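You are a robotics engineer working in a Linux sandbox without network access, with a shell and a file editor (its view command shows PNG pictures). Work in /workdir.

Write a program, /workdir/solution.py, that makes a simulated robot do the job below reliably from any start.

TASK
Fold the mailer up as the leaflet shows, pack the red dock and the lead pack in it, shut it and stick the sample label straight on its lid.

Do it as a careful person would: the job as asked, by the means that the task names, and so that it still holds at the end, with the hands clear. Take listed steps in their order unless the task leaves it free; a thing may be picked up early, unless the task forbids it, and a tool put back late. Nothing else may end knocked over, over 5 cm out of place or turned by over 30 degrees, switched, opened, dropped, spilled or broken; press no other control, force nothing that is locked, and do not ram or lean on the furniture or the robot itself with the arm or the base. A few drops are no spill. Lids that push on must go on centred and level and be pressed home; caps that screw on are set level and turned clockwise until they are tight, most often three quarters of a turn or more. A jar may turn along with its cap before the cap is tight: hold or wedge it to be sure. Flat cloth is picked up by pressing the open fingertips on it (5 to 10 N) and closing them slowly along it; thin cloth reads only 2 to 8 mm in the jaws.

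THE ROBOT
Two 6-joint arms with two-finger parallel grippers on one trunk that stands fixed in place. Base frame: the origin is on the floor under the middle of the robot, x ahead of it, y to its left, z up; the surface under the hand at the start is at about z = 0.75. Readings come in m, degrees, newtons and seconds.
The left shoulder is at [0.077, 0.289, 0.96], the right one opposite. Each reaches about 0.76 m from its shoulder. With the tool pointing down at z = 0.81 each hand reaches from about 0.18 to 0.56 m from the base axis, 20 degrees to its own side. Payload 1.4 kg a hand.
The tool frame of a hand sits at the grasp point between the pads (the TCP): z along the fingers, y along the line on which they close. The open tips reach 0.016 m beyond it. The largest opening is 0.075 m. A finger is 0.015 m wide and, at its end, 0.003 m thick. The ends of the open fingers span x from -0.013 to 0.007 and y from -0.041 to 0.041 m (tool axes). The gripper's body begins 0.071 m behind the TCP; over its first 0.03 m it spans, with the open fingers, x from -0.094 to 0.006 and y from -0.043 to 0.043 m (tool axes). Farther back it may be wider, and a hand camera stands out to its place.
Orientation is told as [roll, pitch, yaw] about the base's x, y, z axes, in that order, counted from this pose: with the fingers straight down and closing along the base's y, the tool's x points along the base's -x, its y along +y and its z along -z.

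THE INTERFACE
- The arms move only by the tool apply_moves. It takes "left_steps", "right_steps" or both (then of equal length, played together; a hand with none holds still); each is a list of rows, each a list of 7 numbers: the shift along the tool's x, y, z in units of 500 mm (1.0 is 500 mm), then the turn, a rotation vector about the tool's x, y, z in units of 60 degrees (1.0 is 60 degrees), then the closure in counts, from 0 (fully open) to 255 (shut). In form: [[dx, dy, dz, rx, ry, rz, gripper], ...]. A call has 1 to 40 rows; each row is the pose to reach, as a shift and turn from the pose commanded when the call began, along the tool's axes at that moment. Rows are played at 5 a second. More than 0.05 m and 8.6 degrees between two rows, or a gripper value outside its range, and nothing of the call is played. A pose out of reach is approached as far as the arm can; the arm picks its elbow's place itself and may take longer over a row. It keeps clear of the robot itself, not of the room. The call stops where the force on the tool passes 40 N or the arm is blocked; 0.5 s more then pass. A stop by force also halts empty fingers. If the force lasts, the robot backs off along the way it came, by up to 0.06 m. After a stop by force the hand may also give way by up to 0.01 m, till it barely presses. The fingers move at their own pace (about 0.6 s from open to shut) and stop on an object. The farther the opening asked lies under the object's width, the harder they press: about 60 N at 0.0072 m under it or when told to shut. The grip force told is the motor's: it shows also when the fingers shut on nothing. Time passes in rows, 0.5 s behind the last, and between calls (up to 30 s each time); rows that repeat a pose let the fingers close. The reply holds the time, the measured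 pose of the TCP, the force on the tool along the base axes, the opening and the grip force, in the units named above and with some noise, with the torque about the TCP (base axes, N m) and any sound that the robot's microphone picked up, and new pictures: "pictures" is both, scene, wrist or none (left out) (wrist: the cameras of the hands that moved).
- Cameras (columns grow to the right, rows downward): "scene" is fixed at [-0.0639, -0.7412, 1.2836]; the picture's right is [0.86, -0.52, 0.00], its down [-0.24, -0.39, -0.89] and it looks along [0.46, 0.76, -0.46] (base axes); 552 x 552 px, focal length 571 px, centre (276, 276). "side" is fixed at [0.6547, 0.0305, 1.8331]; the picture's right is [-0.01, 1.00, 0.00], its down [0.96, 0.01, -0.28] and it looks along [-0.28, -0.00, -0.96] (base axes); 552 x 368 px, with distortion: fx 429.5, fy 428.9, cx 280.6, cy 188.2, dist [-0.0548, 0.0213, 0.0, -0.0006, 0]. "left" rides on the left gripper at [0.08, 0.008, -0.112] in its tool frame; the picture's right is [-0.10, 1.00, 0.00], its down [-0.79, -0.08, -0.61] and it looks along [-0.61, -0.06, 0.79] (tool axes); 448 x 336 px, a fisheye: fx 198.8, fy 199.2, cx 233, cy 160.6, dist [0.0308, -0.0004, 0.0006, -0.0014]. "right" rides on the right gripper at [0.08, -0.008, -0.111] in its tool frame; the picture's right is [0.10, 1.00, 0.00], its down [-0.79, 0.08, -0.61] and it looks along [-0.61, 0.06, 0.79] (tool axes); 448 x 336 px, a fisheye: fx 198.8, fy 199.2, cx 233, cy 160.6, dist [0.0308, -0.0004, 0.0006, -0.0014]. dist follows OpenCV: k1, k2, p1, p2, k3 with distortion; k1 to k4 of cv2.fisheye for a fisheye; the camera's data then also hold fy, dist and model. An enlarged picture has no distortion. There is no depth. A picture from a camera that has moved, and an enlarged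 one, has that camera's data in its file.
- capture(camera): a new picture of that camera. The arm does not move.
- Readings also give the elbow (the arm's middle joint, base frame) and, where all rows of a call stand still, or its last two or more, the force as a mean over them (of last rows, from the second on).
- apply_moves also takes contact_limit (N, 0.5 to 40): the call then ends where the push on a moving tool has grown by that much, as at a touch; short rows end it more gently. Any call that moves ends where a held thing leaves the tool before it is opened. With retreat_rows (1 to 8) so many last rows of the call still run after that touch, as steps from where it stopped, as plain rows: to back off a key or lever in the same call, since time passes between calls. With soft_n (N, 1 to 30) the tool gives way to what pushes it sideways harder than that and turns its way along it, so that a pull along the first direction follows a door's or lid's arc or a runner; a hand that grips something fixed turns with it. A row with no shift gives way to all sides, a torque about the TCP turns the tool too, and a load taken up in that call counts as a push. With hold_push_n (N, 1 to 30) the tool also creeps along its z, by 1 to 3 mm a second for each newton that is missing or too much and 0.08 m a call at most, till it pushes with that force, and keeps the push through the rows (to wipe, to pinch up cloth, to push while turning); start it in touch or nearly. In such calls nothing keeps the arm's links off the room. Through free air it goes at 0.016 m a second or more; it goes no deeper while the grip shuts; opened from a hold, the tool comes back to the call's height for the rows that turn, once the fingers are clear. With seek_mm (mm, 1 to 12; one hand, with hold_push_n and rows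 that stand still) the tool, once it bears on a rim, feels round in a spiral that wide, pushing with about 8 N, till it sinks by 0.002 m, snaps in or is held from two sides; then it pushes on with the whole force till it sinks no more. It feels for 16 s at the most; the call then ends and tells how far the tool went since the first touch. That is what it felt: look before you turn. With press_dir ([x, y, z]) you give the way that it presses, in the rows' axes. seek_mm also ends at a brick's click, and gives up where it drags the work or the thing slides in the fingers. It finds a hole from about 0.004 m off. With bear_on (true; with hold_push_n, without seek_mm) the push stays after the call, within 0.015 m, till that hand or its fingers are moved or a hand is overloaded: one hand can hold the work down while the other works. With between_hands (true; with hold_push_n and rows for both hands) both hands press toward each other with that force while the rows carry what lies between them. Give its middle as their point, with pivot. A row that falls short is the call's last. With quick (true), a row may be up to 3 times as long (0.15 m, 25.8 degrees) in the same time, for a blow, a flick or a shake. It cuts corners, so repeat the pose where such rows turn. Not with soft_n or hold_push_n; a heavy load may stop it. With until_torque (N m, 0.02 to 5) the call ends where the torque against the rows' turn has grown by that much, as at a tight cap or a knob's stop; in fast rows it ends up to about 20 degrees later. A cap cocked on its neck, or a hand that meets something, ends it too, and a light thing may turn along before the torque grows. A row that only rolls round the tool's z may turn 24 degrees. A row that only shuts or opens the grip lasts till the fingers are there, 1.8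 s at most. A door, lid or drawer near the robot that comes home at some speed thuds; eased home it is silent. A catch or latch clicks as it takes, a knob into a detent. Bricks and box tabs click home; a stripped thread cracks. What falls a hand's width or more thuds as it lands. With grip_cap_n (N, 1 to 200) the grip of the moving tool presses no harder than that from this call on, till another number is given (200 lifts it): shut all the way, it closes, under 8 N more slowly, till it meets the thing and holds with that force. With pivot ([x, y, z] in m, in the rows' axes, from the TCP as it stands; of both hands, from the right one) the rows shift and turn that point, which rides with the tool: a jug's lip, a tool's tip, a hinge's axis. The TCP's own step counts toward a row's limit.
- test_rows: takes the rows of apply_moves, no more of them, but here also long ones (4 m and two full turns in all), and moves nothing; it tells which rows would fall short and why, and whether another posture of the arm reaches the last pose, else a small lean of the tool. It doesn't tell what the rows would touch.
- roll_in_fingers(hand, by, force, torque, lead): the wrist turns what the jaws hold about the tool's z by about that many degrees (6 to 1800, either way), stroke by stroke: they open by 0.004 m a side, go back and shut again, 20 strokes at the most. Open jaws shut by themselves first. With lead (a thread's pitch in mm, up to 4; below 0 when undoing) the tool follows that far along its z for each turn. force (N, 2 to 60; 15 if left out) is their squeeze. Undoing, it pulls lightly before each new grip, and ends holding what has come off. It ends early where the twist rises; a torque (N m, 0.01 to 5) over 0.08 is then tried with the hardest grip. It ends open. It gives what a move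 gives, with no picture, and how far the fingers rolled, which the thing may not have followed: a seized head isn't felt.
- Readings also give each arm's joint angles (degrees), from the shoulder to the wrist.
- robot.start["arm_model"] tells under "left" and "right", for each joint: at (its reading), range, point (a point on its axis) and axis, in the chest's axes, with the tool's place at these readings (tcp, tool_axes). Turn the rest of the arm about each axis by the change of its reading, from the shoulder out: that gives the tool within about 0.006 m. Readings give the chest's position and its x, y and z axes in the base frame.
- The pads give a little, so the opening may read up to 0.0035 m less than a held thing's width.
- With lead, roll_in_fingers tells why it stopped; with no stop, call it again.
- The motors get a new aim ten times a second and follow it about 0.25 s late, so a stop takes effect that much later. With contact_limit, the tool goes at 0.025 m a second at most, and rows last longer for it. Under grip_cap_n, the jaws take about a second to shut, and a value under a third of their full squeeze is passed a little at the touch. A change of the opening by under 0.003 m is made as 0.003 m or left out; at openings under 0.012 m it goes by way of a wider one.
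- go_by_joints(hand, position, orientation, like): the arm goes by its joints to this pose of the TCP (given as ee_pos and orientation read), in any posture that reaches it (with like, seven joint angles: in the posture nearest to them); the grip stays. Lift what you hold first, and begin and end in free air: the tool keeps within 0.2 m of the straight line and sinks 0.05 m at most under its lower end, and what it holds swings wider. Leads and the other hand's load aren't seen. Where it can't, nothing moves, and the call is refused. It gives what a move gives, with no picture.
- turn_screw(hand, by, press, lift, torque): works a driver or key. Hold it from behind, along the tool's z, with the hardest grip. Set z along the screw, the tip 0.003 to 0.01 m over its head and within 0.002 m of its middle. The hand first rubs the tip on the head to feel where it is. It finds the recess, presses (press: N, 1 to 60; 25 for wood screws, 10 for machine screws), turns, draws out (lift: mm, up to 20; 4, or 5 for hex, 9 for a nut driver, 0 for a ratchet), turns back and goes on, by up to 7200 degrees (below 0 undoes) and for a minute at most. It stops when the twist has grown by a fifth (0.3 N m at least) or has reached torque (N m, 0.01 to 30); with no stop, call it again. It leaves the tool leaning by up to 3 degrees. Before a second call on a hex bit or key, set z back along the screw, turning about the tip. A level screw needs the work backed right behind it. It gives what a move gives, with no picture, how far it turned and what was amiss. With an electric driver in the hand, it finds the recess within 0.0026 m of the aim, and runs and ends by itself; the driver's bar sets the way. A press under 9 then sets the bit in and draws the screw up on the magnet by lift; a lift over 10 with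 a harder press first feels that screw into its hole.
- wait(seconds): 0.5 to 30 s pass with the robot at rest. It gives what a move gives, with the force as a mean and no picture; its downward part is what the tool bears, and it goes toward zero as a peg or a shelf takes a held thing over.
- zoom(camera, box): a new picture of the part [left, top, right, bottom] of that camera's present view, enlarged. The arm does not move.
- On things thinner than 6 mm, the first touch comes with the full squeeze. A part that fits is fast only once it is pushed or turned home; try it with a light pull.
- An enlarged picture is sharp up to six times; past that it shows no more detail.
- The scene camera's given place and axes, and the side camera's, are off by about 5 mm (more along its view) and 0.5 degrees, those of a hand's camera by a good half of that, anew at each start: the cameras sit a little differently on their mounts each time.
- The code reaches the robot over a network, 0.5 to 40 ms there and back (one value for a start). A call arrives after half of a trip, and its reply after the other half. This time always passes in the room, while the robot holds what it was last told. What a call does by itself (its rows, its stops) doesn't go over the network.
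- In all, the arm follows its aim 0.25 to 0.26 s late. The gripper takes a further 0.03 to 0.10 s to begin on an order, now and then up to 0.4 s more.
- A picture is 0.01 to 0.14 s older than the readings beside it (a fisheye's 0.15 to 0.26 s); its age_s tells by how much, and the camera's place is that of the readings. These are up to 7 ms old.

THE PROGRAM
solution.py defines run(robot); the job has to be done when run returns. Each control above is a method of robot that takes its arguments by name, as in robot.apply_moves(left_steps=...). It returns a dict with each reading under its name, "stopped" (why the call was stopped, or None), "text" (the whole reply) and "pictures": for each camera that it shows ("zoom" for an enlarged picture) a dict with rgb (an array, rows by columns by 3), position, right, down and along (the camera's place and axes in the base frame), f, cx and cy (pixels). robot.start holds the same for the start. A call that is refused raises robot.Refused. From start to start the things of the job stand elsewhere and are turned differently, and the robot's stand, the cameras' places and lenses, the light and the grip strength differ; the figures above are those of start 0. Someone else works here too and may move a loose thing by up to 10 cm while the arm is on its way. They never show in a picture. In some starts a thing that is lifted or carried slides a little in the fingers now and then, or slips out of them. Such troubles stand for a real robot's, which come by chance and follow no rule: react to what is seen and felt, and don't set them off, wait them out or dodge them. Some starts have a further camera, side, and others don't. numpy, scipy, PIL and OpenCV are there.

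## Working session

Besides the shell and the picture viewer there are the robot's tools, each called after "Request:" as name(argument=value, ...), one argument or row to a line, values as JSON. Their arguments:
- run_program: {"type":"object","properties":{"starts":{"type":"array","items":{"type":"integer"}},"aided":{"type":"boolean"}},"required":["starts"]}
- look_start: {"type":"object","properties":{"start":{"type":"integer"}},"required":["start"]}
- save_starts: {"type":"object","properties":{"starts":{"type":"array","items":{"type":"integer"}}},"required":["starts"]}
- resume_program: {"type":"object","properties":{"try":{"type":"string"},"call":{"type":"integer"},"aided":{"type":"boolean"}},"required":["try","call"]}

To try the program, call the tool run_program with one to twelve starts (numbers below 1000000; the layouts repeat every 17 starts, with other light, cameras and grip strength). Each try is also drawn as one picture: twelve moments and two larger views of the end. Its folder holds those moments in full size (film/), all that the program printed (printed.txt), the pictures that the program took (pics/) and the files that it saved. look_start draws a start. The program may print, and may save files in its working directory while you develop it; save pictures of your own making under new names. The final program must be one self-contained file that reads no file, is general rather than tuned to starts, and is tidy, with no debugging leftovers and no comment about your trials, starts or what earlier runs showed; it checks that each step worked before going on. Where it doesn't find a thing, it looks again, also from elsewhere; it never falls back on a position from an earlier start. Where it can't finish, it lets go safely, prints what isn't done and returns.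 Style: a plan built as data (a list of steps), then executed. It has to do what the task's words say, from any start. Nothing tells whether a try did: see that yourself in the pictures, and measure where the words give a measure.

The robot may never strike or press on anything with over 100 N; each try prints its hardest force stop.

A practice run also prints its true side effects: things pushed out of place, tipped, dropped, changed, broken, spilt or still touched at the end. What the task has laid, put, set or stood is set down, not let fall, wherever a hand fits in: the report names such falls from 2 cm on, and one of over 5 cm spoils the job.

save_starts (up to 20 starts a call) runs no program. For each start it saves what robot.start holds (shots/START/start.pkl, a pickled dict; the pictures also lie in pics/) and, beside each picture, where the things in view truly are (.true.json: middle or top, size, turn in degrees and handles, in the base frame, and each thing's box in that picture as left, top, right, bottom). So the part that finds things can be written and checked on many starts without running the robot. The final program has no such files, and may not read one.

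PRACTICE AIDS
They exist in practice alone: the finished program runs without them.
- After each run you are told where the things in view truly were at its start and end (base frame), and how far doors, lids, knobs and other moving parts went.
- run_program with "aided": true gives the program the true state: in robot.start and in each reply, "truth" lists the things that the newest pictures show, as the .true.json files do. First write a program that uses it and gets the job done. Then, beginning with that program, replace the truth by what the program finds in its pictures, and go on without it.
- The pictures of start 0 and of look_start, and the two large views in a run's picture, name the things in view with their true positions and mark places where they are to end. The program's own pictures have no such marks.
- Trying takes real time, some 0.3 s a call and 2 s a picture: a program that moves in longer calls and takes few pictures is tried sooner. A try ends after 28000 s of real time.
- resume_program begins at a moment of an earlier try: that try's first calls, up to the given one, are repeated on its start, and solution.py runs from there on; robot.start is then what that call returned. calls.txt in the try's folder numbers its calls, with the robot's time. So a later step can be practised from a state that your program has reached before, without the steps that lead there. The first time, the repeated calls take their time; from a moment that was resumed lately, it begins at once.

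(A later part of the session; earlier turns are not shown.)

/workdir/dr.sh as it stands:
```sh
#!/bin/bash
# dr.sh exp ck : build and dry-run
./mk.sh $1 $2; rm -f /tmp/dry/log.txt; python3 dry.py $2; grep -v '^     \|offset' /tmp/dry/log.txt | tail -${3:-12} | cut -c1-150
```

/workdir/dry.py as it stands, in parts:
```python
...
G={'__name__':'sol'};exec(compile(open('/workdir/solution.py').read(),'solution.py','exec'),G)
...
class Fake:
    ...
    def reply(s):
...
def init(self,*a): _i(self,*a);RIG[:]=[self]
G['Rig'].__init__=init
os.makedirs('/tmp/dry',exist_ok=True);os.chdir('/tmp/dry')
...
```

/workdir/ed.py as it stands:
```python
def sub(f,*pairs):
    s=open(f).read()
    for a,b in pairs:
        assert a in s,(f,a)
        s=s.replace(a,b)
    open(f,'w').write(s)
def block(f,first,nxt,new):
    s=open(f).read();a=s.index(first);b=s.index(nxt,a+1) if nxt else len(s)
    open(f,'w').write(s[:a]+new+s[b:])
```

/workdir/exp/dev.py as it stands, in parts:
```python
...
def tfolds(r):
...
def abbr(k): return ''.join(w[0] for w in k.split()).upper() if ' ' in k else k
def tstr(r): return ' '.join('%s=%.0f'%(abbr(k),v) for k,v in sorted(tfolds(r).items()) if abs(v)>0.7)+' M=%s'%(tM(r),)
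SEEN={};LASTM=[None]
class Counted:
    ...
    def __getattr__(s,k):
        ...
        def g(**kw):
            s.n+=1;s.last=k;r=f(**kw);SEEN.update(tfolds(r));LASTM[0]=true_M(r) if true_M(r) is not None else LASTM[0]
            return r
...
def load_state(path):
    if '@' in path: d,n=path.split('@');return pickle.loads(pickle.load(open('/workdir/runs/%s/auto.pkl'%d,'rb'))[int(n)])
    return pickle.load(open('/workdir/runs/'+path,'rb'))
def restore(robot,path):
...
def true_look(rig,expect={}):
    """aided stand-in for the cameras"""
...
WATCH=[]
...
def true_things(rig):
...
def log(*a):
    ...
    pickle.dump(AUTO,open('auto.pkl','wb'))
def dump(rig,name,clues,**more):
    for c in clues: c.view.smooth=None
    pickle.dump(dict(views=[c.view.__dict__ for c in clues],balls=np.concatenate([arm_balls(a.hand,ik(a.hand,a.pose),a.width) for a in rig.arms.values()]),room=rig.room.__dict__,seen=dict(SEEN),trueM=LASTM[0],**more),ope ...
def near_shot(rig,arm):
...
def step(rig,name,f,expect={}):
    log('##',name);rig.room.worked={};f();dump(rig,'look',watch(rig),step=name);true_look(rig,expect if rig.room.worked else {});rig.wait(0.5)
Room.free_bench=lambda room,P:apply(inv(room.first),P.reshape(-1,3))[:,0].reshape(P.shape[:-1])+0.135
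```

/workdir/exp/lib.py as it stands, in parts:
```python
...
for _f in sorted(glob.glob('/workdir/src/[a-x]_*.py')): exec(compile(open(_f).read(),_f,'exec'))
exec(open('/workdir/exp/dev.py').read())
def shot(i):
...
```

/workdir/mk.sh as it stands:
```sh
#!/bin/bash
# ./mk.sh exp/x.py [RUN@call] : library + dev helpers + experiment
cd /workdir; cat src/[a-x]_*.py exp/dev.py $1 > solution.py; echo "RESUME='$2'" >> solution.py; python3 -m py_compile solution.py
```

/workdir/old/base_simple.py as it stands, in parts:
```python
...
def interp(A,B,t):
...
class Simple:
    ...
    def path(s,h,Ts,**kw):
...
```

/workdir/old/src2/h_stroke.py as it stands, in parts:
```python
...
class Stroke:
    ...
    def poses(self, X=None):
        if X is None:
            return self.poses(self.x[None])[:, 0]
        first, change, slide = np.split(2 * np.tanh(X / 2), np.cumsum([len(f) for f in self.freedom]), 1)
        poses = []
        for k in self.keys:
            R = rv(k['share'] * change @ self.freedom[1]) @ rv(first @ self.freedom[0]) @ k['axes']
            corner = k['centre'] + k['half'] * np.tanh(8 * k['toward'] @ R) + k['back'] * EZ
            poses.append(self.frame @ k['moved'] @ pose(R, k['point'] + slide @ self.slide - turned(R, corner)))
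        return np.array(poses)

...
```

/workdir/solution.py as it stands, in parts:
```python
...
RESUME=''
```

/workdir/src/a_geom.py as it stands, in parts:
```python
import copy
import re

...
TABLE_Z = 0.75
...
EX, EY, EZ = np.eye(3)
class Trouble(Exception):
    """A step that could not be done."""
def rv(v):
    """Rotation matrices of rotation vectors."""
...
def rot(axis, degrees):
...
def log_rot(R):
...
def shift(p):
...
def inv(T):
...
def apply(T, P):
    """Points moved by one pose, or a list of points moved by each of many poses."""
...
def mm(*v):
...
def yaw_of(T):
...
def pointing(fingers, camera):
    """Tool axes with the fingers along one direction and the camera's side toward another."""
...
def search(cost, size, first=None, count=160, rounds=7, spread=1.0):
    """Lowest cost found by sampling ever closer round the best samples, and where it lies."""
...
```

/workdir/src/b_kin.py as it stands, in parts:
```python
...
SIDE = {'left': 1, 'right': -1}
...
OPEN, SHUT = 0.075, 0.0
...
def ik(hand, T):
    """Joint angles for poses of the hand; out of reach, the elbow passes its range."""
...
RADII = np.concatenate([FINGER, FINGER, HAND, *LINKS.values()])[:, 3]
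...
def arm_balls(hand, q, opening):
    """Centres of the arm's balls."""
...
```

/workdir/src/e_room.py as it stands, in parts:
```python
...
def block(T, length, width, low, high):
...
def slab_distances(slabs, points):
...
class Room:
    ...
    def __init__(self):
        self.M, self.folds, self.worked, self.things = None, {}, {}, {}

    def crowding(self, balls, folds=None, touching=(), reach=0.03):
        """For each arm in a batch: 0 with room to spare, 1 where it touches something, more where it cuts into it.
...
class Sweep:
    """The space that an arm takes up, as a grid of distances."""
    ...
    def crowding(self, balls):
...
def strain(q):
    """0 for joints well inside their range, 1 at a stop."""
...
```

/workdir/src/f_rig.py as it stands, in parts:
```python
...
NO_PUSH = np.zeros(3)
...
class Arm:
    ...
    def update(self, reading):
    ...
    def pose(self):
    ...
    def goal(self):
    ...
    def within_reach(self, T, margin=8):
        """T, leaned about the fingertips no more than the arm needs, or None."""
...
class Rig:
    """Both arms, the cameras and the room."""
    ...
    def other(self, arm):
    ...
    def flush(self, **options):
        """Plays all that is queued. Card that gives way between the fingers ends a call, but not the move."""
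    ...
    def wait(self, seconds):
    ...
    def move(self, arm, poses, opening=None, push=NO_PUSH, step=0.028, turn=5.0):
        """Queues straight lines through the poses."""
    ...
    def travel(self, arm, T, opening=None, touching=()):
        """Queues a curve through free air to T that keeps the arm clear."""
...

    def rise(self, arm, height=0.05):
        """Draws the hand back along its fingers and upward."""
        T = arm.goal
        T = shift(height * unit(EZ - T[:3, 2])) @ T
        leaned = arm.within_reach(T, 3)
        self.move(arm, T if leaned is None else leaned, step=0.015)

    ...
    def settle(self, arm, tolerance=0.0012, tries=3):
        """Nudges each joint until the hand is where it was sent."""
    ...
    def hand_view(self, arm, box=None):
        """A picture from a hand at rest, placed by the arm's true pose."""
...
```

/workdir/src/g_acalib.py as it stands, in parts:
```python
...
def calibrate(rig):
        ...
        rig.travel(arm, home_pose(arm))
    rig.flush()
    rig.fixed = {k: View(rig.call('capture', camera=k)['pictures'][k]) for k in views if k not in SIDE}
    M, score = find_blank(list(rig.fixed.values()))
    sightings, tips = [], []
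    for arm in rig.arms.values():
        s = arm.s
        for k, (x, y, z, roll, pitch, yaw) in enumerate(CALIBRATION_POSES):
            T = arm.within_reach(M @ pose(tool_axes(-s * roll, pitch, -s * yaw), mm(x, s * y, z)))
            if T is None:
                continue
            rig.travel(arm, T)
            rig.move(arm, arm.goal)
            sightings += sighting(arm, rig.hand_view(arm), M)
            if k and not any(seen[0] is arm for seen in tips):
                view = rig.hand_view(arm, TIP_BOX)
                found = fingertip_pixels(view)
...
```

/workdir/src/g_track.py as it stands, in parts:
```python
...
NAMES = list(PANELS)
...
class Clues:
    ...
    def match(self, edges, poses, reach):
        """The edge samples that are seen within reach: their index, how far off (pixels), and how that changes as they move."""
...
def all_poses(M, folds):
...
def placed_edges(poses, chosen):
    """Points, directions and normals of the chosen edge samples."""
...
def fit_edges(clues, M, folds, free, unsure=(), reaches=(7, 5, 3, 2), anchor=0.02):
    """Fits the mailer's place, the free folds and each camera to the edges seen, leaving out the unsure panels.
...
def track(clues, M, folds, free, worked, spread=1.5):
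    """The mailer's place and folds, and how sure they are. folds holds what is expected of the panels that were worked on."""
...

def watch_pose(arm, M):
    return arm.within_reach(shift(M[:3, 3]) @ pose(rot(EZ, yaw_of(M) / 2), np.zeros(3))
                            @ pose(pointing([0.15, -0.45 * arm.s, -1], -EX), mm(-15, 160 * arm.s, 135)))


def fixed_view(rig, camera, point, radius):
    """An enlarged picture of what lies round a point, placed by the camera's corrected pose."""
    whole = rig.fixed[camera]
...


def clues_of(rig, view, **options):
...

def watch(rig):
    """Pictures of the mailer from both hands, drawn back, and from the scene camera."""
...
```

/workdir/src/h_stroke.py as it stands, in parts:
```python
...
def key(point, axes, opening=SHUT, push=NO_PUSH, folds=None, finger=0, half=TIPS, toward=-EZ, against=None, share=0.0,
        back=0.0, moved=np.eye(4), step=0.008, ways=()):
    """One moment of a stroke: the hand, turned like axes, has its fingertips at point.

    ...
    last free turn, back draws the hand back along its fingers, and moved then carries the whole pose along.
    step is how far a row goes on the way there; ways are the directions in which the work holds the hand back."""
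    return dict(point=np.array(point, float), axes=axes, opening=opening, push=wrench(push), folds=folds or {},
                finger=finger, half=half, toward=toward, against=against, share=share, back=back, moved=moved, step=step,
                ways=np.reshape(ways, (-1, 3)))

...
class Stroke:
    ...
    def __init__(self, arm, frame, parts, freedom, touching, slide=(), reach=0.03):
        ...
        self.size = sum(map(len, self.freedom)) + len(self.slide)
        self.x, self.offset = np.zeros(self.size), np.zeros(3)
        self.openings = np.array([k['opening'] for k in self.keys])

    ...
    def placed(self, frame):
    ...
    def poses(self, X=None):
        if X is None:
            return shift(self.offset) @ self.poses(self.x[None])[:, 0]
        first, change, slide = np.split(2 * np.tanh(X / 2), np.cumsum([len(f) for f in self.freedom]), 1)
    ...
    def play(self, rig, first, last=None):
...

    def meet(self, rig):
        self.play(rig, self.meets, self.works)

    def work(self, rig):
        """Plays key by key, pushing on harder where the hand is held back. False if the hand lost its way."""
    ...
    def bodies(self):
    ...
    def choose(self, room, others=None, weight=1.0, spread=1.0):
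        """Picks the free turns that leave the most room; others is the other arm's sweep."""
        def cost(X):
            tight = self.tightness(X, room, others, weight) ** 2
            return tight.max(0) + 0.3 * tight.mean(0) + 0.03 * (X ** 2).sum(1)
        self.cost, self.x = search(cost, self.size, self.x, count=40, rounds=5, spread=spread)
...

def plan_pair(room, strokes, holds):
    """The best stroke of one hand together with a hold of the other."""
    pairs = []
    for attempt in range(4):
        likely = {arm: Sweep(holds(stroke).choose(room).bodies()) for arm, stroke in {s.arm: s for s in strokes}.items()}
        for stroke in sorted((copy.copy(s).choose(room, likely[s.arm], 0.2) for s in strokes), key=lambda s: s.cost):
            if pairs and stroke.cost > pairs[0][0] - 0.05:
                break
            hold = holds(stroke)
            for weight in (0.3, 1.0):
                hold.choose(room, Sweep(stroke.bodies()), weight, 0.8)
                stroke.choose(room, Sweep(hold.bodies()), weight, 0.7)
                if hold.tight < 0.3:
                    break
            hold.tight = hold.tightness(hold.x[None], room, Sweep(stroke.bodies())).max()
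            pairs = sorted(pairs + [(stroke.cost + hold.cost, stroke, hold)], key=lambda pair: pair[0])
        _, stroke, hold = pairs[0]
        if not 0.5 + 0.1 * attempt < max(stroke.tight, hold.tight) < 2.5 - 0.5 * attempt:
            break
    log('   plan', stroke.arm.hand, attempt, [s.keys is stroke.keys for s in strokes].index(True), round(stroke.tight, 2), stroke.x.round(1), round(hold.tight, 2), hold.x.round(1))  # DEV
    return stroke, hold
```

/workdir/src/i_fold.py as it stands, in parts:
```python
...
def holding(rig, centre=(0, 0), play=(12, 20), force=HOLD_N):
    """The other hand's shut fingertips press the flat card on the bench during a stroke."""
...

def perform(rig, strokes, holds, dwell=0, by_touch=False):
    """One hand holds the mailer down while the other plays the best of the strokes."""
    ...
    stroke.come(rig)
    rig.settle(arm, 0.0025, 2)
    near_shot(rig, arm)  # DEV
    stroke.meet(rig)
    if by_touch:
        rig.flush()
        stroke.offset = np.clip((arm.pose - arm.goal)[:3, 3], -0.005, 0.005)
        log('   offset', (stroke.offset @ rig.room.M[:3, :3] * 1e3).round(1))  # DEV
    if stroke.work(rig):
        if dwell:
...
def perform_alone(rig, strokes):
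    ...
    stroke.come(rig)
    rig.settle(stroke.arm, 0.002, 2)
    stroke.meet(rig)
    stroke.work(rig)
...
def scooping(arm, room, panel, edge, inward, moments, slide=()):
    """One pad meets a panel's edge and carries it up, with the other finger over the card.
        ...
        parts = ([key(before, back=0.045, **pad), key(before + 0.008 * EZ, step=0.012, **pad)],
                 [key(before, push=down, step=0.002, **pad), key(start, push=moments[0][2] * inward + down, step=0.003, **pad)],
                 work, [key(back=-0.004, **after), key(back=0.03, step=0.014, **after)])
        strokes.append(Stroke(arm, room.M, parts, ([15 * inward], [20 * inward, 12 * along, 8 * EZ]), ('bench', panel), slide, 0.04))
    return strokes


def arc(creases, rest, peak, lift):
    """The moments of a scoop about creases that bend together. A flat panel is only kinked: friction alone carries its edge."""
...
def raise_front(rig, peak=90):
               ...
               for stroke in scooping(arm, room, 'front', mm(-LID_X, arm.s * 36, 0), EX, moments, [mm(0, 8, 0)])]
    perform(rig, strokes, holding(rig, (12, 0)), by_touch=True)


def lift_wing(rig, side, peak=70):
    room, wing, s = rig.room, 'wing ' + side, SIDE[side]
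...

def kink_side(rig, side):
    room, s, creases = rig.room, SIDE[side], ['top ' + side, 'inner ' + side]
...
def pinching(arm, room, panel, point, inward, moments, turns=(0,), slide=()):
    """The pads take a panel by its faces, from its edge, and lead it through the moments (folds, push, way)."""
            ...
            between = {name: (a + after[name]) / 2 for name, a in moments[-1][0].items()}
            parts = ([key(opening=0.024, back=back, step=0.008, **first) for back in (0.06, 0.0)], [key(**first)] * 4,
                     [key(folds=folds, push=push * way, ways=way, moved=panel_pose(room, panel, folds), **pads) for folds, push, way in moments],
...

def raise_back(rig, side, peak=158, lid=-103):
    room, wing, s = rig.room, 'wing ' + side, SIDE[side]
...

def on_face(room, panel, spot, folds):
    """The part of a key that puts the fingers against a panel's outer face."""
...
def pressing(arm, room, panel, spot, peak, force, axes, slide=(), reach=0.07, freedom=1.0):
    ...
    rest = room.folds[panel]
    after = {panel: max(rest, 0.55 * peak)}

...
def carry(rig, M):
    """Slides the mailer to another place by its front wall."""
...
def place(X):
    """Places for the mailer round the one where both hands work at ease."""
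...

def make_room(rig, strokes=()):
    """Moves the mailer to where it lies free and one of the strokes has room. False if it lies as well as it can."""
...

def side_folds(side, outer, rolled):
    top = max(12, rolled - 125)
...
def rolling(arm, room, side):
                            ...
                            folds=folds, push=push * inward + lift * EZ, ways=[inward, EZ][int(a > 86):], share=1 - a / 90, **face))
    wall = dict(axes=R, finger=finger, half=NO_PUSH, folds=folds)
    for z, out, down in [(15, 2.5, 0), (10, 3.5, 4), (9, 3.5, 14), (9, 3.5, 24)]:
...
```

```bash
cd /workdir; cat > /tmp/e.py <<'E'
import sys;sys.path.insert(0,'/workdir')
from ed import *
f='src/h_stroke.py'
sub(f,("back=0.0, moved=np.eye(4), step=0.008, ways=()):","back=0.0, moved=np.eye(4), step=0.008, ways=(), feel=()):"),
("""step is how far a row goes on the way there; ways are the directions in which the work holds the hand back.""",
 """step is how far a row goes on the way there; ways are the directions in which the work holds the hand back,
    and feel those in which a touch tells where the work truly is."""),
("ways=np.reshape(ways, (-1, 3)))","ways=np.reshape(ways, (-1, 3)), feel=np.reshape(feel, (-1, 3)))"),
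("        self.x, self.offset = np.zeros(self.size), np.zeros(3)\n","        self.x, self.price = np.zeros(self.size), np.full(self.size, 0.03)\n"),
("return shift(self.offset) @ self.poses(self.x[None])[:, 0]","return self.poses(self.x[None])[:, 0]"),
("0.03 * (X ** 2).sum(1)","X ** 2 @ self.price"))
block(f,"    def meet(self, rig):","    def work(self",'''    def sight(self, rig):
        """Corrects the way by what the hand's own camera sees of the mailer."""
        rig.move(self.arm, self.arm.goal)
        self.frame = inv(hand_error(rig, self.arm)) @ self.frame
        self.play(rig, self.meets - 1, self.meets)
        rig.settle(self.arm, 0.0025, 2)

    def meet(self, rig):
        arm = self.arm
        for n in range(self.meets, self.works):
            self.play(rig, n, n + 1)
            feel = self.keys[n]['feel'] @ self.frame[:3, :3].T
            for _ in range(3 * len(feel)):
                rig.flush()
                short = np.clip(feel @ (arm.pose - arm.goal)[:3, 3], -0.005, 0.005)
                self.frame = shift(short @ feel) @ self.frame
                log('    feel', (short * 1e3).round(1))  # DEV
                if short.min() > -0.001 or len(feel) > 1:
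                    break
                self.play(rig, n, n + 1)

''')
block(f,"def plan_pair(",None,'''def plan_pair(room, strokes, holds):
    """The best stroke of one hand together with a hold of the other."""
    pairs, strokes = [], sorted((s.choose(room) for s in strokes), key=lambda s: s.cost)
    for attempt in range(4):
        for stroke in map(copy.copy, strokes):
            if pairs and stroke.cost > pairs[0][0] - 0.05:
                break
            hold = holds(stroke)
            if attempt % 2:
                stroke.choose(room, Sweep(hold.choose(room).bodies()), 0.2)
            for weight in (0.3, 1.0):
                hold.choose(room, Sweep(stroke.bodies()), weight, 0.8)
                stroke.choose(room, Sweep(hold.bodies()), weight, 0.7)
                if hold.tight < 0.3:
                    break
            hold.tight = hold.tightness(hold.x[None], room, Sweep(stroke.bodies())).max()
            pairs = sorted(pairs + [(stroke.cost + hold.cost, stroke, hold)], key=lambda pair: pair[0])
        _, stroke, hold = pairs[0]
        if not 0.5 + 0.1 * attempt < max(stroke.tight, hold.tight) < 2.5 - 0.5 * attempt:
            break
    log('   plan', stroke.arm.hand, attempt, round(stroke.tight, 2), stroke.x.round(1), round(hold.tight, 2), hold.x.round(1))  # DEV
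    return stroke, hold


''')
f='src/f_rig.py'
sub(f,("    def rise(self, arm,",'''    def free_pose(self, arm, T):
        """The pose nearest to T in which the arm has room, or None."""
        T = arm.within_reach(T)
        if T is None:
            return None
        others = Sweep(self.other(arm).bodies())

        def poses(X):
            return shift(0.02 * X[..., :3]) @ T @ pose(rv(0.2 * X[..., 3:]), np.zeros(3))

        def tightness(X):
            q = ik(arm.hand, poses(X))
            balls = arm_balls(arm.hand, q, OPEN)
            return np.max([strain(q - arm.offset), self.room.crowding(balls), others.crowding(balls)], 0)
        if tightness(np.zeros((1, 6))) < 0.4:
            return T
        x = search(lambda X: 30 * tightness(X) ** 2 + (X ** 2).sum(1), 6, count=30, rounds=5)[1]
        return poses(x) if tightness(x[None]) < 0.6 else None

    def rise(self, arm,'''))
sub('src/g_acalib.py',("T = arm.within_reach(M @ pose(tool","T = rig.free_pose(arm, M @ pose(tool"))
f='src/g_track.py'
block(f,"def watch_pose(","def fixed_view",'''def watch_pose(rig, arm, swing=0.0):
    M = rig.room.M
    return rig.free_pose(arm, pose(rot(EZ, yaw_of(M) / 2 + swing), M[:3, 3]) @ pose(pointing([0.15, -0.45 * arm.s, -1], -EX), mm(-15, 160 * arm.s, 135)))


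''')
block(f,"def watch(rig)",None,'''def watch(rig, swing=0.0):
    """Pictures of the mailer from both hands, drawn back, and from the scene camera."""
    arms = []
    for arm in sorted(rig.arms.values(), key=lambda arm: len(arm.queue)):
        if (T := watch_pose(rig, arm, swing)) is not None:
            rig.travel(arm, T, OPEN)
            rig.move(arm, arm.goal)
            arms.append(arm)
    views = [rig.hand_view(arm) for arm in arms]
    return [clues_of(rig, view) for view in views] + [clues_of(rig, fixed_view(rig, 'scene', apply(rig.room.M, mm(50, 0, 40)), 0.24), slack=(0.002, 0.15))]


def look(rig):
    """Sees where the mailer lies and how it is folded; in doubt, with a wider search and from elsewhere."""
    room, results = rig.room, []
    bent = [name for name in NAMES[1:] if name in room.worked or abs(room.folds[name]) > 2]
    for swing in (0, 20, -20):
        clues = watch(rig, swing)
        dump(rig, 'look', clues)  # DEV
        for spread, free, worked in ((1.5, bent, list(room.worked)), (4, NAMES[1:], bent), (7, NAMES[1:], NAMES[1:])):
            results.append(track(copy.deepcopy(clues), room.M, room.folds, free, worked, spread))
            M, folds, sure = max(results, key=lambda result: result[2])
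            if sure > 0.5 - 0.025 * len(results):
                room.M, room.worked = M, {}
                room.folds.update(folds)
                report(rig, sure, len(results))  # DEV
                return
    raise Trouble('the mailer cannot be made out')


def hand_error(rig, arm):
    """The move from where a hand is thought to be to where its camera sees it against the mailer."""
    room, clue = rig.room, clues_of(rig, rig.hand_view(arm), slack=(0.004, 0.8))
    dump(rig, 'near', [clue], tip=arm.pose)  # DEV
    thought = clue.view.T.copy()
    sure = fit_edges([clue], room.M, room.folds, [], reaches=(12, 8, 5, 3, 2), anchor=1e-5)[2]
    error = clue.view.T @ inv(thought)
    log('   near', round(sure, 2), ((error @ arm.pose - arm.pose)[:3, 3] @ room.M[:3, :3] * 1e3).round(1), np.degrees(log_rot(error[:3, :3])).round(1))  # DEV
    if sure < 0.2:
        raise Trouble('the mailer is not as it was')
    return error


''')
f='src/i_fold.py'
sub(f,("def perform(rig, strokes, holds, dwell=0, by_touch=False):","def perform(rig, strokes, holds, dwell=0):"),(", by_touch=True",""),
("""    rig.settle(arm, 0.0025, 2)
    near_shot(rig, arm)  # DEV
    stroke.meet(rig)
    if by_touch:
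        rig.flush()
        stroke.offset = np.clip((arm.pose - arm.goal)[:3, 3], -0.005, 0.005)
        log('   offset', (stroke.offset @ rig.room.M[:3, :3] * 1e3).round(1))  # DEV
""","""    stroke.sight(rig)
    stroke.meet(rig)
"""),("    rig.settle(stroke.arm, 0.002, 2)\n","    stroke.sight(rig)\n"),
("[key(before, push=down, step=0.002, **pad), key(start, push=moments[0][2] * inward + down, step=0.003, **pad)],",
 "[key(before, push=down, step=0.002, feel=[EZ] * bool(down.any()), **pad),\n                  key(start, push=moments[0][2] * inward + down, step=0.003, feel=[EX, EY], **pad)],"),
("""('bench', panel), slide, 0.04))
""","""('bench', panel), slide, 0.04))
        strokes[-1].price[0] = 0.03 + 0.3 * (gained < 0.003)
"""),
("[key(**first)] * 4,","[key(**first)] * 3 + [key(feel=np.eye(3), **first)],"))
block(f,"def make_room(","def side_folds",'''def best_place(room, strokes=()):
    """Where the mailer lies free and one of the strokes has room: the place's cost, the cost of staying, and the place."""
    rim = placed_edges(all_poses(np.eye(4), room.folds), slice(None, None, 3))[0]
    ideal, things = copy.copy(room), copy.copy(room)
    ideal.M, ideal.things, things.M = place(np.zeros(3)), {}, None
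    strokes = sorted((s.placed(ideal.M).choose(ideal) for s in strokes), key=lambda s: s.cost)
    ways = [(s, inv(ideal.M) @ s.poses()) for s in strokes[:3] if s.cost < strokes[0].cost + 0.3]

    def cost(X):
        points, tight = apply(place(X), rim[None]), []
        apart = slab_distances(np.array(list(room.things.values())), points.reshape(-1, 3)).min(0).reshape(len(X), -1)
        apart = np.minimum(apart.min(1), room.free_bench(points[:, rim[:, 2] < 0.03]).min(1))
        for stroke, poses in ways:
            q = ik(stroke.arm.hand, place(X)[:, None] @ poses)
            balls = arm_balls(stroke.arm.hand, q, stroke.openings).reshape(-1, len(RADII), 3)
            tight.append(np.maximum(things.crowding(balls, touching=('bench',)).reshape(len(X), -1), strain(q - stroke.arm.offset)).max(1))
        return (np.maximum(0.018 - apart, 0) / 0.005) ** 2 + (X ** 2).sum(1) + 20 * np.min(tight or [0], 0) ** 2
    here = np.array([(room.M[0, 3] - 0.385) / 0.04, room.M[1, 3] / 0.05, yaw_of(room.M) / 8])
    lowest, x = search(cost, 3, here / 2, count=30, spread=1.5)
    log('   place', round(lowest, 1), round(cost(here[None])[0], 1), place(x)[:2, 3], round(8 * x[2]))  # DEV
    return lowest, cost(here[None])[0], place(x)


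def make_room(rig, strokes=()):
    """Moves the mailer to a better place. False if it lies as well as it can."""
    lowest, staying, M = best_place(rig.room, strokes)
    if lowest < staying - 1.5:
        carry(rig, M)
    return lowest < staying - 1.5


''')
block(f,"def raise_back(","def on_face",'''def back_strokes(arm, room, peak=158, lid=-103):
    angles = [a for a in (8, 25, 50, 75, 98, 120, 138) if room.folds['back'] + 4 < a < peak - 6] + [peak]
    moments = [({'back': a, 'lid': min(room.folds['lid'], np.interp(a, [20, peak], [0, lid]))}, np.interp(a, [0, 45], [0, 4.5]), rot(-EY, a) @ EZ)
               for a in angles]
    return pinching(arm, room, 'wing ' + arm.hand, mm(170, arm.s * 102, 0.8), -arm.s * EY, moments, (25 * arm.s,))


def raise_back(rig):
    """A lifted wing is the handle that leads the lid, and with it the back wall."""
    arm = max(rig.arms.values(), key=lambda arm: rig.room.folds['wing ' + arm.hand])
    perform(rig, back_strokes(arm, rig.room), holding(rig, (-28, -arm.s * 20), (4, 20)), dwell=12)


''')
block(f,"def lift_wing(","def kink_side",'''def lift_wing(rig, peak=70):
    """Lifts the wing on the side that has more room for raising the back wall."""
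    room, choices = rig.room, []
    for arm in rig.arms.values():
        later = copy.copy(room)
        later.folds = {**room.folds, 'wing ' + arm.hand: 36}
        lowest, staying, M = best_place(later, back_strokes(arm, later))
        choices.append((min(lowest + 2, staying) - 3 * (room.folds['wing ' + arm.hand] > 2.8), lowest + 2 < staying, M, arm))
    _, better, M, arm = min(choices, key=lambda choice: choice[0])
    if better:
        return carry(rig, M)
    wing = 'wing ' + arm.hand
    strokes = scooping(arm, room, wing, mm(174, arm.s * 128.1, 0), -arm.s * EY, arc([wing], room.folds[wing], peak, 1.7), [mm(3, 0, 0)])
    perform(rig, strokes, holding(rig, (155, -arm.s * 15)))


''')
f='exp/dev.py'
block(f,"def dump(rig","Room.free_bench",'''STEP=['']
def dump(rig,name,clues,**more):
    pickle.dump(dict(views=[dict(c.view.__dict__,smooth=None) for c in clues],balls=np.concatenate([arm_balls(a.hand,ik(a.hand,a.pose),a.width) for a in rig.arms.values()]),room=rig.room.__dict__,seen=dict(SEEN),fresh=set(FRESH[0]),trueM=LASTM[0],step=STEP[0],**more),open('%s_%03d.pkl'%(name,rig.robot.n),'wb'))
def report(rig,sure=0,n=0):
    rig.wait(0.5);F=rig.room.folds
    log('== @%d t%.0f q%.2f/%d'%(rig.robot.n,rig.reply['t'],sure,n),' '.join('%s=%.0f'%(abbr(k),v)+('(%.0f%s)'%(SEEN[k],'' if k in FRESH[0] else '?') if abs(SEEN.get(k,v)-v)>2.5 else '') for k,v in sorted(F.items()) if abs(v)>1.5 or abs(SEEN.get(k,0))>2.5),'M',*(rig.room.M[:2,3]*1e3).round().astype(int),round(float(yaw_of(rig.room.M))))
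''')
sub(f,("SEEN={};LASTM=[None]","SEEN={};LASTM=[None];FRESH=[{}]"),("SEEN.update(tfolds(r));","SEEN.update(tfolds(r));FRESH[0]={**({} if k=='apply_moves' else FRESH[0]),**tfolds(r)};"))
sub('dry.py',("G['Rig'].__init__=init","G['Rig'].__init__=init;G['hand_error']=lambda *a:np.eye(4)\ndef _look(rig): G['watch'](rig);rig.room.worked={};G['report'](rig)\nG['look']=_look"))
E
python3 /tmp/e.py
cat > src/p_plan.py <<'E'
# ---------------------------------------------------------------- the plan
Step = namedtuple('Step', 'name act arguments done tries')


def bent(*names, by):
    return lambda room: max(room.folds[name] for name in names) > by


EARS = [(end, side) for side in SIDE for end in ('front', 'back')]
PLAN = [
    Step('raise the front wall', raise_front, (), bent('front', by=35), 10),
    Step('set the front wall upright', overfold_front, (), lambda room: room.folds['front'] > (72 if room.folds['back'] > 20 else 81), 4),
    Step('lift a wing', lift_wing, (), lambda room: bent('wing left', 'wing right', 'back', by=26)(room), 10),
    Step('raise the back wall', raise_back, (), lambda room: room.folds['back'] > 72 or room.folds['front ear left'] > 20, 5),
    *[Step('fold in the %s %s ear' % (side, end), fold_ear, (end, side), lambda room, end=end, side=side: room.folds['%s ear %s' % (end, side)] > 76 or room.folds['outer ' + side] > 80, 5) for end, side in EARS],
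    *[Step('straighten the %s wall' % end, right_wall, (end,), lambda room, end=end: room.folds[end] > 81 or room.tried['straighten the %s wall' % end] > 0, 3) for end in ('front', 'back')],
    *[step for side in SIDE for step in (
        Step('kink the %s flap' % side, kink_side, (side,), lambda room, side=side: room.folds['top ' + side] + room.folds['inner ' + side] > 14, 8),
        Step('roll in the %s wall' % side, roll_side, (side,), bent('outer ' + side, by=80), 3))],
]


def let_go(rig):
    """Opens both hands and draws them back from whatever they touch."""
    for arm in rig.arms.values():
        rig.move(arm, arm.goal, max(arm.opening, 0.02))
    rig.flush()
    for arm in rig.arms.values():
        if arm.goal[2, 3] < TABLE_Z + 0.12:
            rig.rise(arm)


def execute(rig, plan):
    """Always works on the first step that is not done, and looks at the result."""
    room = rig.room
    while step := next((step for step in plan if not step.done(room)), None):
        if room.tried[step.name] >= step.tries:
            raise Trouble('could not ' + step.name)
        room.tried[step.name] += 1
        STEP[0] = step.name; log('##', step.name)  # DEV
        try:
            step.act(rig, *step.arguments)
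        except Trouble as trouble:
            log('TROUBLE', trouble)  # DEV
            let_go(rig)
        look(rig)


E
sed -i 's/^import re$/import re\nfrom collections import Counter, namedtuple/' src/a_geom.py
sed -i 's/self.M, self.folds, self.worked, self.things = None, {}, {}, {}/self.M, self.folds, self.worked, self.things, self.tried = None, {}, {}, {}, Counter()/' src/e_room.py
cat > exp/k1.py <<'E'
def main(robot):
    if RESUME: rig,X=restore(robot,RESUME)
    else: rig=Rig(Counted(robot));calibrate(rig);true_look(rig)
    if not hasattr(rig.room,'first'): rig.room.first=rig.room.M
    true_things(rig);WATCH[:]=['front','back']
    execute(rig,PLAN)
E
cat > sum.sh <<'E'
#!/bin/bash
# sum.sh RUNPREFIX [n] : short form of the logs
for d in /workdir/runs/$1*; do echo "--- ${d##*/}"; grep -v '^    \|^   plan\|^   near\|^   place\|^  File\|^  key\|^why\|stops so far\|^fixed' $d/log.txt | python3 -c "
import sys,re
s='';old={}
for l in sys.stdin:
    l=l.rstrip()
    if l.startswith('##'): s=l[3:].replace('the ','');continue
    if l.startswith('=='):
        out=[]
        for w in l.split()[1:]:
            m=re.match(r'(\w+)=(-?\d+)(\(.*\))?',w)
            if m:
                v=int(m[2])
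                if abs(v-old.get(m[1],0))<3 and (not m[3] or '?' in m[3]): continue
                old[m[1]]=v
            out.append(w)
        print(s,*out)
    elif l: print(l)
" | tail -${2:-40} | cut -c1-170; done
E
time ./dr.sh exp/k1.py 060_start3@30 30
```

```text
dry ok, t=104 
   plan left 0 0.01 [-0.1 -0.1 -0.1  0.1  0.3] 0.01 [1.3 1.4 0.5 0.3 0.1]
    feel [0.4]
    feel [-0.8 -1.1]
== @43 t18 q0.00/0 front=5 M 378 46 -4
## raise the front wall
   plan left 0 0.0 [-0.3 -0.4  0.1  0.1  0.1] 0.0 [ 1.   1.5 -0.2  0.7 -0.8]
    feel [0.4]
    feel [-0.8 -1.1]
== @58 t38 q0.00/0 front=45 M 378 46 -4
## set the front wall upright
   plan left 0 0.0 [ 0.6 -0.4 -0.7  0.2 -0.2 -0.2  0.6] 0.0 [ 1.1  1.1  0.2 -0.  -0.7]
== @71 t57 q0.00/0 front=81 M 378 46 -4
## set the front wall upright
   plan left 0 0.0 [-0.3 -0.2 -0.4 -0.   0.1 -0.3 -0.1] 0.0 [ 0.5  0.7 -0.1 -0.2 -0.6]
== @83 t73 q0.00/0 front=81 M 378 46 -4
## set the front wall upright
   plan left 0 0.0 [-0.1 -0.1 -0.3 -0.1  0.1  0.2  0.1] 0.0 [ 0.3  1.  -0.1 -0.  -0.6]
== @95 t88 q0.00/0 front=81 M 378 46 -4
## set the front wall upright
   plan right 0 0.0 [ 0.2 -0.   0.2  0.1  0.2  0.   0.2] 0.0 [-0.9  0.9 -0.   0.1  0.2]
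== @107 t104 q0.00/0 front=81 M 378 46 -4
Traceback (most recent call last):
  File "solution.py", line 1830, in run
    try: main(robot)
  File "solution.py", line 1845, in main
    execute(rig,PLAN)
  File "solution.py", line 1706, in execute
    raise Trouble('could not ' + step.name)
sol.Trouble: could not set the front wall upright

real	0m9.741s
user	0m9.604s
sys	0m0.248s
```

```bash
cd /workdir; sed -i 's/max(rest, 0.55 \* peak)/max(rest, 0.58 * peak)/' src/i_fold.py; time ./dr.sh exp/k1.py 060_start19@34 1000 | grep -v feel | tail -42 | cut -c1-120; ./mk.sh exp/k1.py
```

```text
## lift a wing
   place 22.7 1283.8 [0.395 0.124] 12
   place 0.2 0.2 [ 0.38 -0.02] 0
   plan right 0 0.01 [-0.7 -0.2 -0.1 -0.1 -0.6] 0.02 [-0.8 -0.4  0.2  0.1  0.2]
== @96 t93 q0.00/0 front=85 WR=5 M 383 -20 -1
## lift a wing
   place 18.5 1283.5 [ 0.417 -0.201] 11
   place 0.2 0.2 [ 0.387 -0.018] -1
   plan right 0 0.21 [-0.8 -0.3 -0.3 -0.1  0.4] 0.06 [-0.7  0.3  0.2  0.1  0.2]
== @110 t110 q0.00/0 front=85 WR=35 M 383 -20 -1
## raise the back wall
   plan right 0 0.02 [1.4] 0.01 [ 0.3  0.1 -1.1  0.7 -0.2]
== @127 t139 q0.00/0 back=92 front=85 lid=-60 WR=35 M 383 -20 -1
## fold in the left front ear
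   plan left 0 0.25 [-0.9  0.2  1.6  0.8 -0.4 -1.2] 0.0 [0. 0. 0. 0. 0.]
== @142 t158 q0.00/0 back=92 front=85 FEL=88 lid=-60 WR=35 M 383 -20 -1
## fold in the left back ear
   plan left 3 0.92 [ 0.4 -2.2  0.4 -1.1  1.5  1.1] 0.0 [ 0.6 -0.1 -0.  -0.  -0.3]
   place 1.7 133.3 [0.345 0.029] 5
   plan left 0 0.0 [0.]
== @150 t172 q0.00/0 back=92 front=85 FEL=88 lid=-60 WR=35 M 345 29 5
## fold in the left back ear
   plan left 0 0.09 [-0.9 -0.9  0.4  0.6  1.  -0.3] 0.0 [ 0.7  0.2 -0.1 -0.  -0. ]
== @165 t191 q0.00/0 back=92 BEL=88 front=85 FEL=88 lid=-60 WR=35 M 345 29 5
## fold in the right front ear
   plan right 0 0.16 [ 1.8  0.9 -0.  -1.   0.4 -0.3] 0.0 [-0.2  0.   0.   0.1  0. ]
== @180 t211 q0.00/0 back=92 BEL=88 front=85 FEL=88 FER=88 lid=-60 WR=35 M 345 29 5
## fold in the right back ear
   plan right 0 0.07 [ 0.6 -1.1 -0.4  0.7  0.   1.1] 0.0 [0. 0. 0. 0. 0.]
== @195 t229 q0.00/0 back=92 BEL=88 BER=88 front=85 FEL=88 FER=88 lid=-60 WR=35 M 345 29 5
## kink the left flap
   plan left 0 0.0 [0. 0. 0. 0. 0.] 0.0 [0. 0. 0. 0. 0.]
== @208 t246 q0.00/0 back=92 BEL=88 BER=88 front=85 FEL=88 FER=88 IL=18 lid=-60 WR=35 M 345 29 5
## roll in the left wall
   plan left 0 0.11 [ 0.5  0.  -0.2] 0.25 [0.4 0.2 0.4 0.  0.2]
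== @231 t277 q0.00/0 back=92 BEL=88 BER=88 front=85 FEL=88 FER=88 IL=125 lid=-60 OL=90 TL=49 WR=35 M 345 29 5
## kink the right flap
   plan right 0 0.0 [0. 0. 0. 0. 0.] 0.0 [0. 0. 0. 0. 0.]
== @244 t295 q0.00/0 back=92 BEL=88 BER=88 front=85 FEL=88 FER=88 IL=125 IR=18 lid=-60 OL=90 TL=49 WR=35 M 345 29 5
## roll in the right wall
   plan right 0 0.33 [0. 0. 0.] 0.44 [-0.2  0.6  0.4 -0.8 -0.8]
== @267 t324 q0.00/0 back=92 BEL=88 BER=88 front=85 FEL=88 FER=88 IL=125 IR=125 lid=-60 OL=90 OR=90 TL=49 TR=49 WR=35 M 
real	0m23.311s
user	0m23.253s
sys	0m0.205s
```

```bash
cd /workdir; python3 - <<'E'
from ed import *
sub('src/i_fold.py',("wall = dict(axes=R, finger=finger, half=NO_PUSH, folds=folds)","wall = dict(axes=R, finger=finger, half=NO_PUSH, folds=dict.fromkeys(folds, 90.0))"))
E
./dr.sh exp/k1.py 060_start19@34 4 | cut -c1-120; ./mk.sh exp/k1.py
```

```text
dry ok, t=324 
== @244 t295 q0.00/0 back=92 BEL=88 BER=88 front=85 FEL=88 FER=88 IL=90 IR=18 lid=-60 OL=90 TL=90 WR=35 M 345 29 5
## roll in the right wall
   plan right 0 0.26 [0. 0. 0.] 0.4 [-0.2  0.6  0.4 -0.9 -0.4]
== @267 t324 q0.00/0 back=92 BEL=88 BER=88 front=85 FEL=88 FER=88 IL=90 IR=90 lid=-60 OL=90 OR=90 TL=90 TR=90 WR=35 M 34
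```

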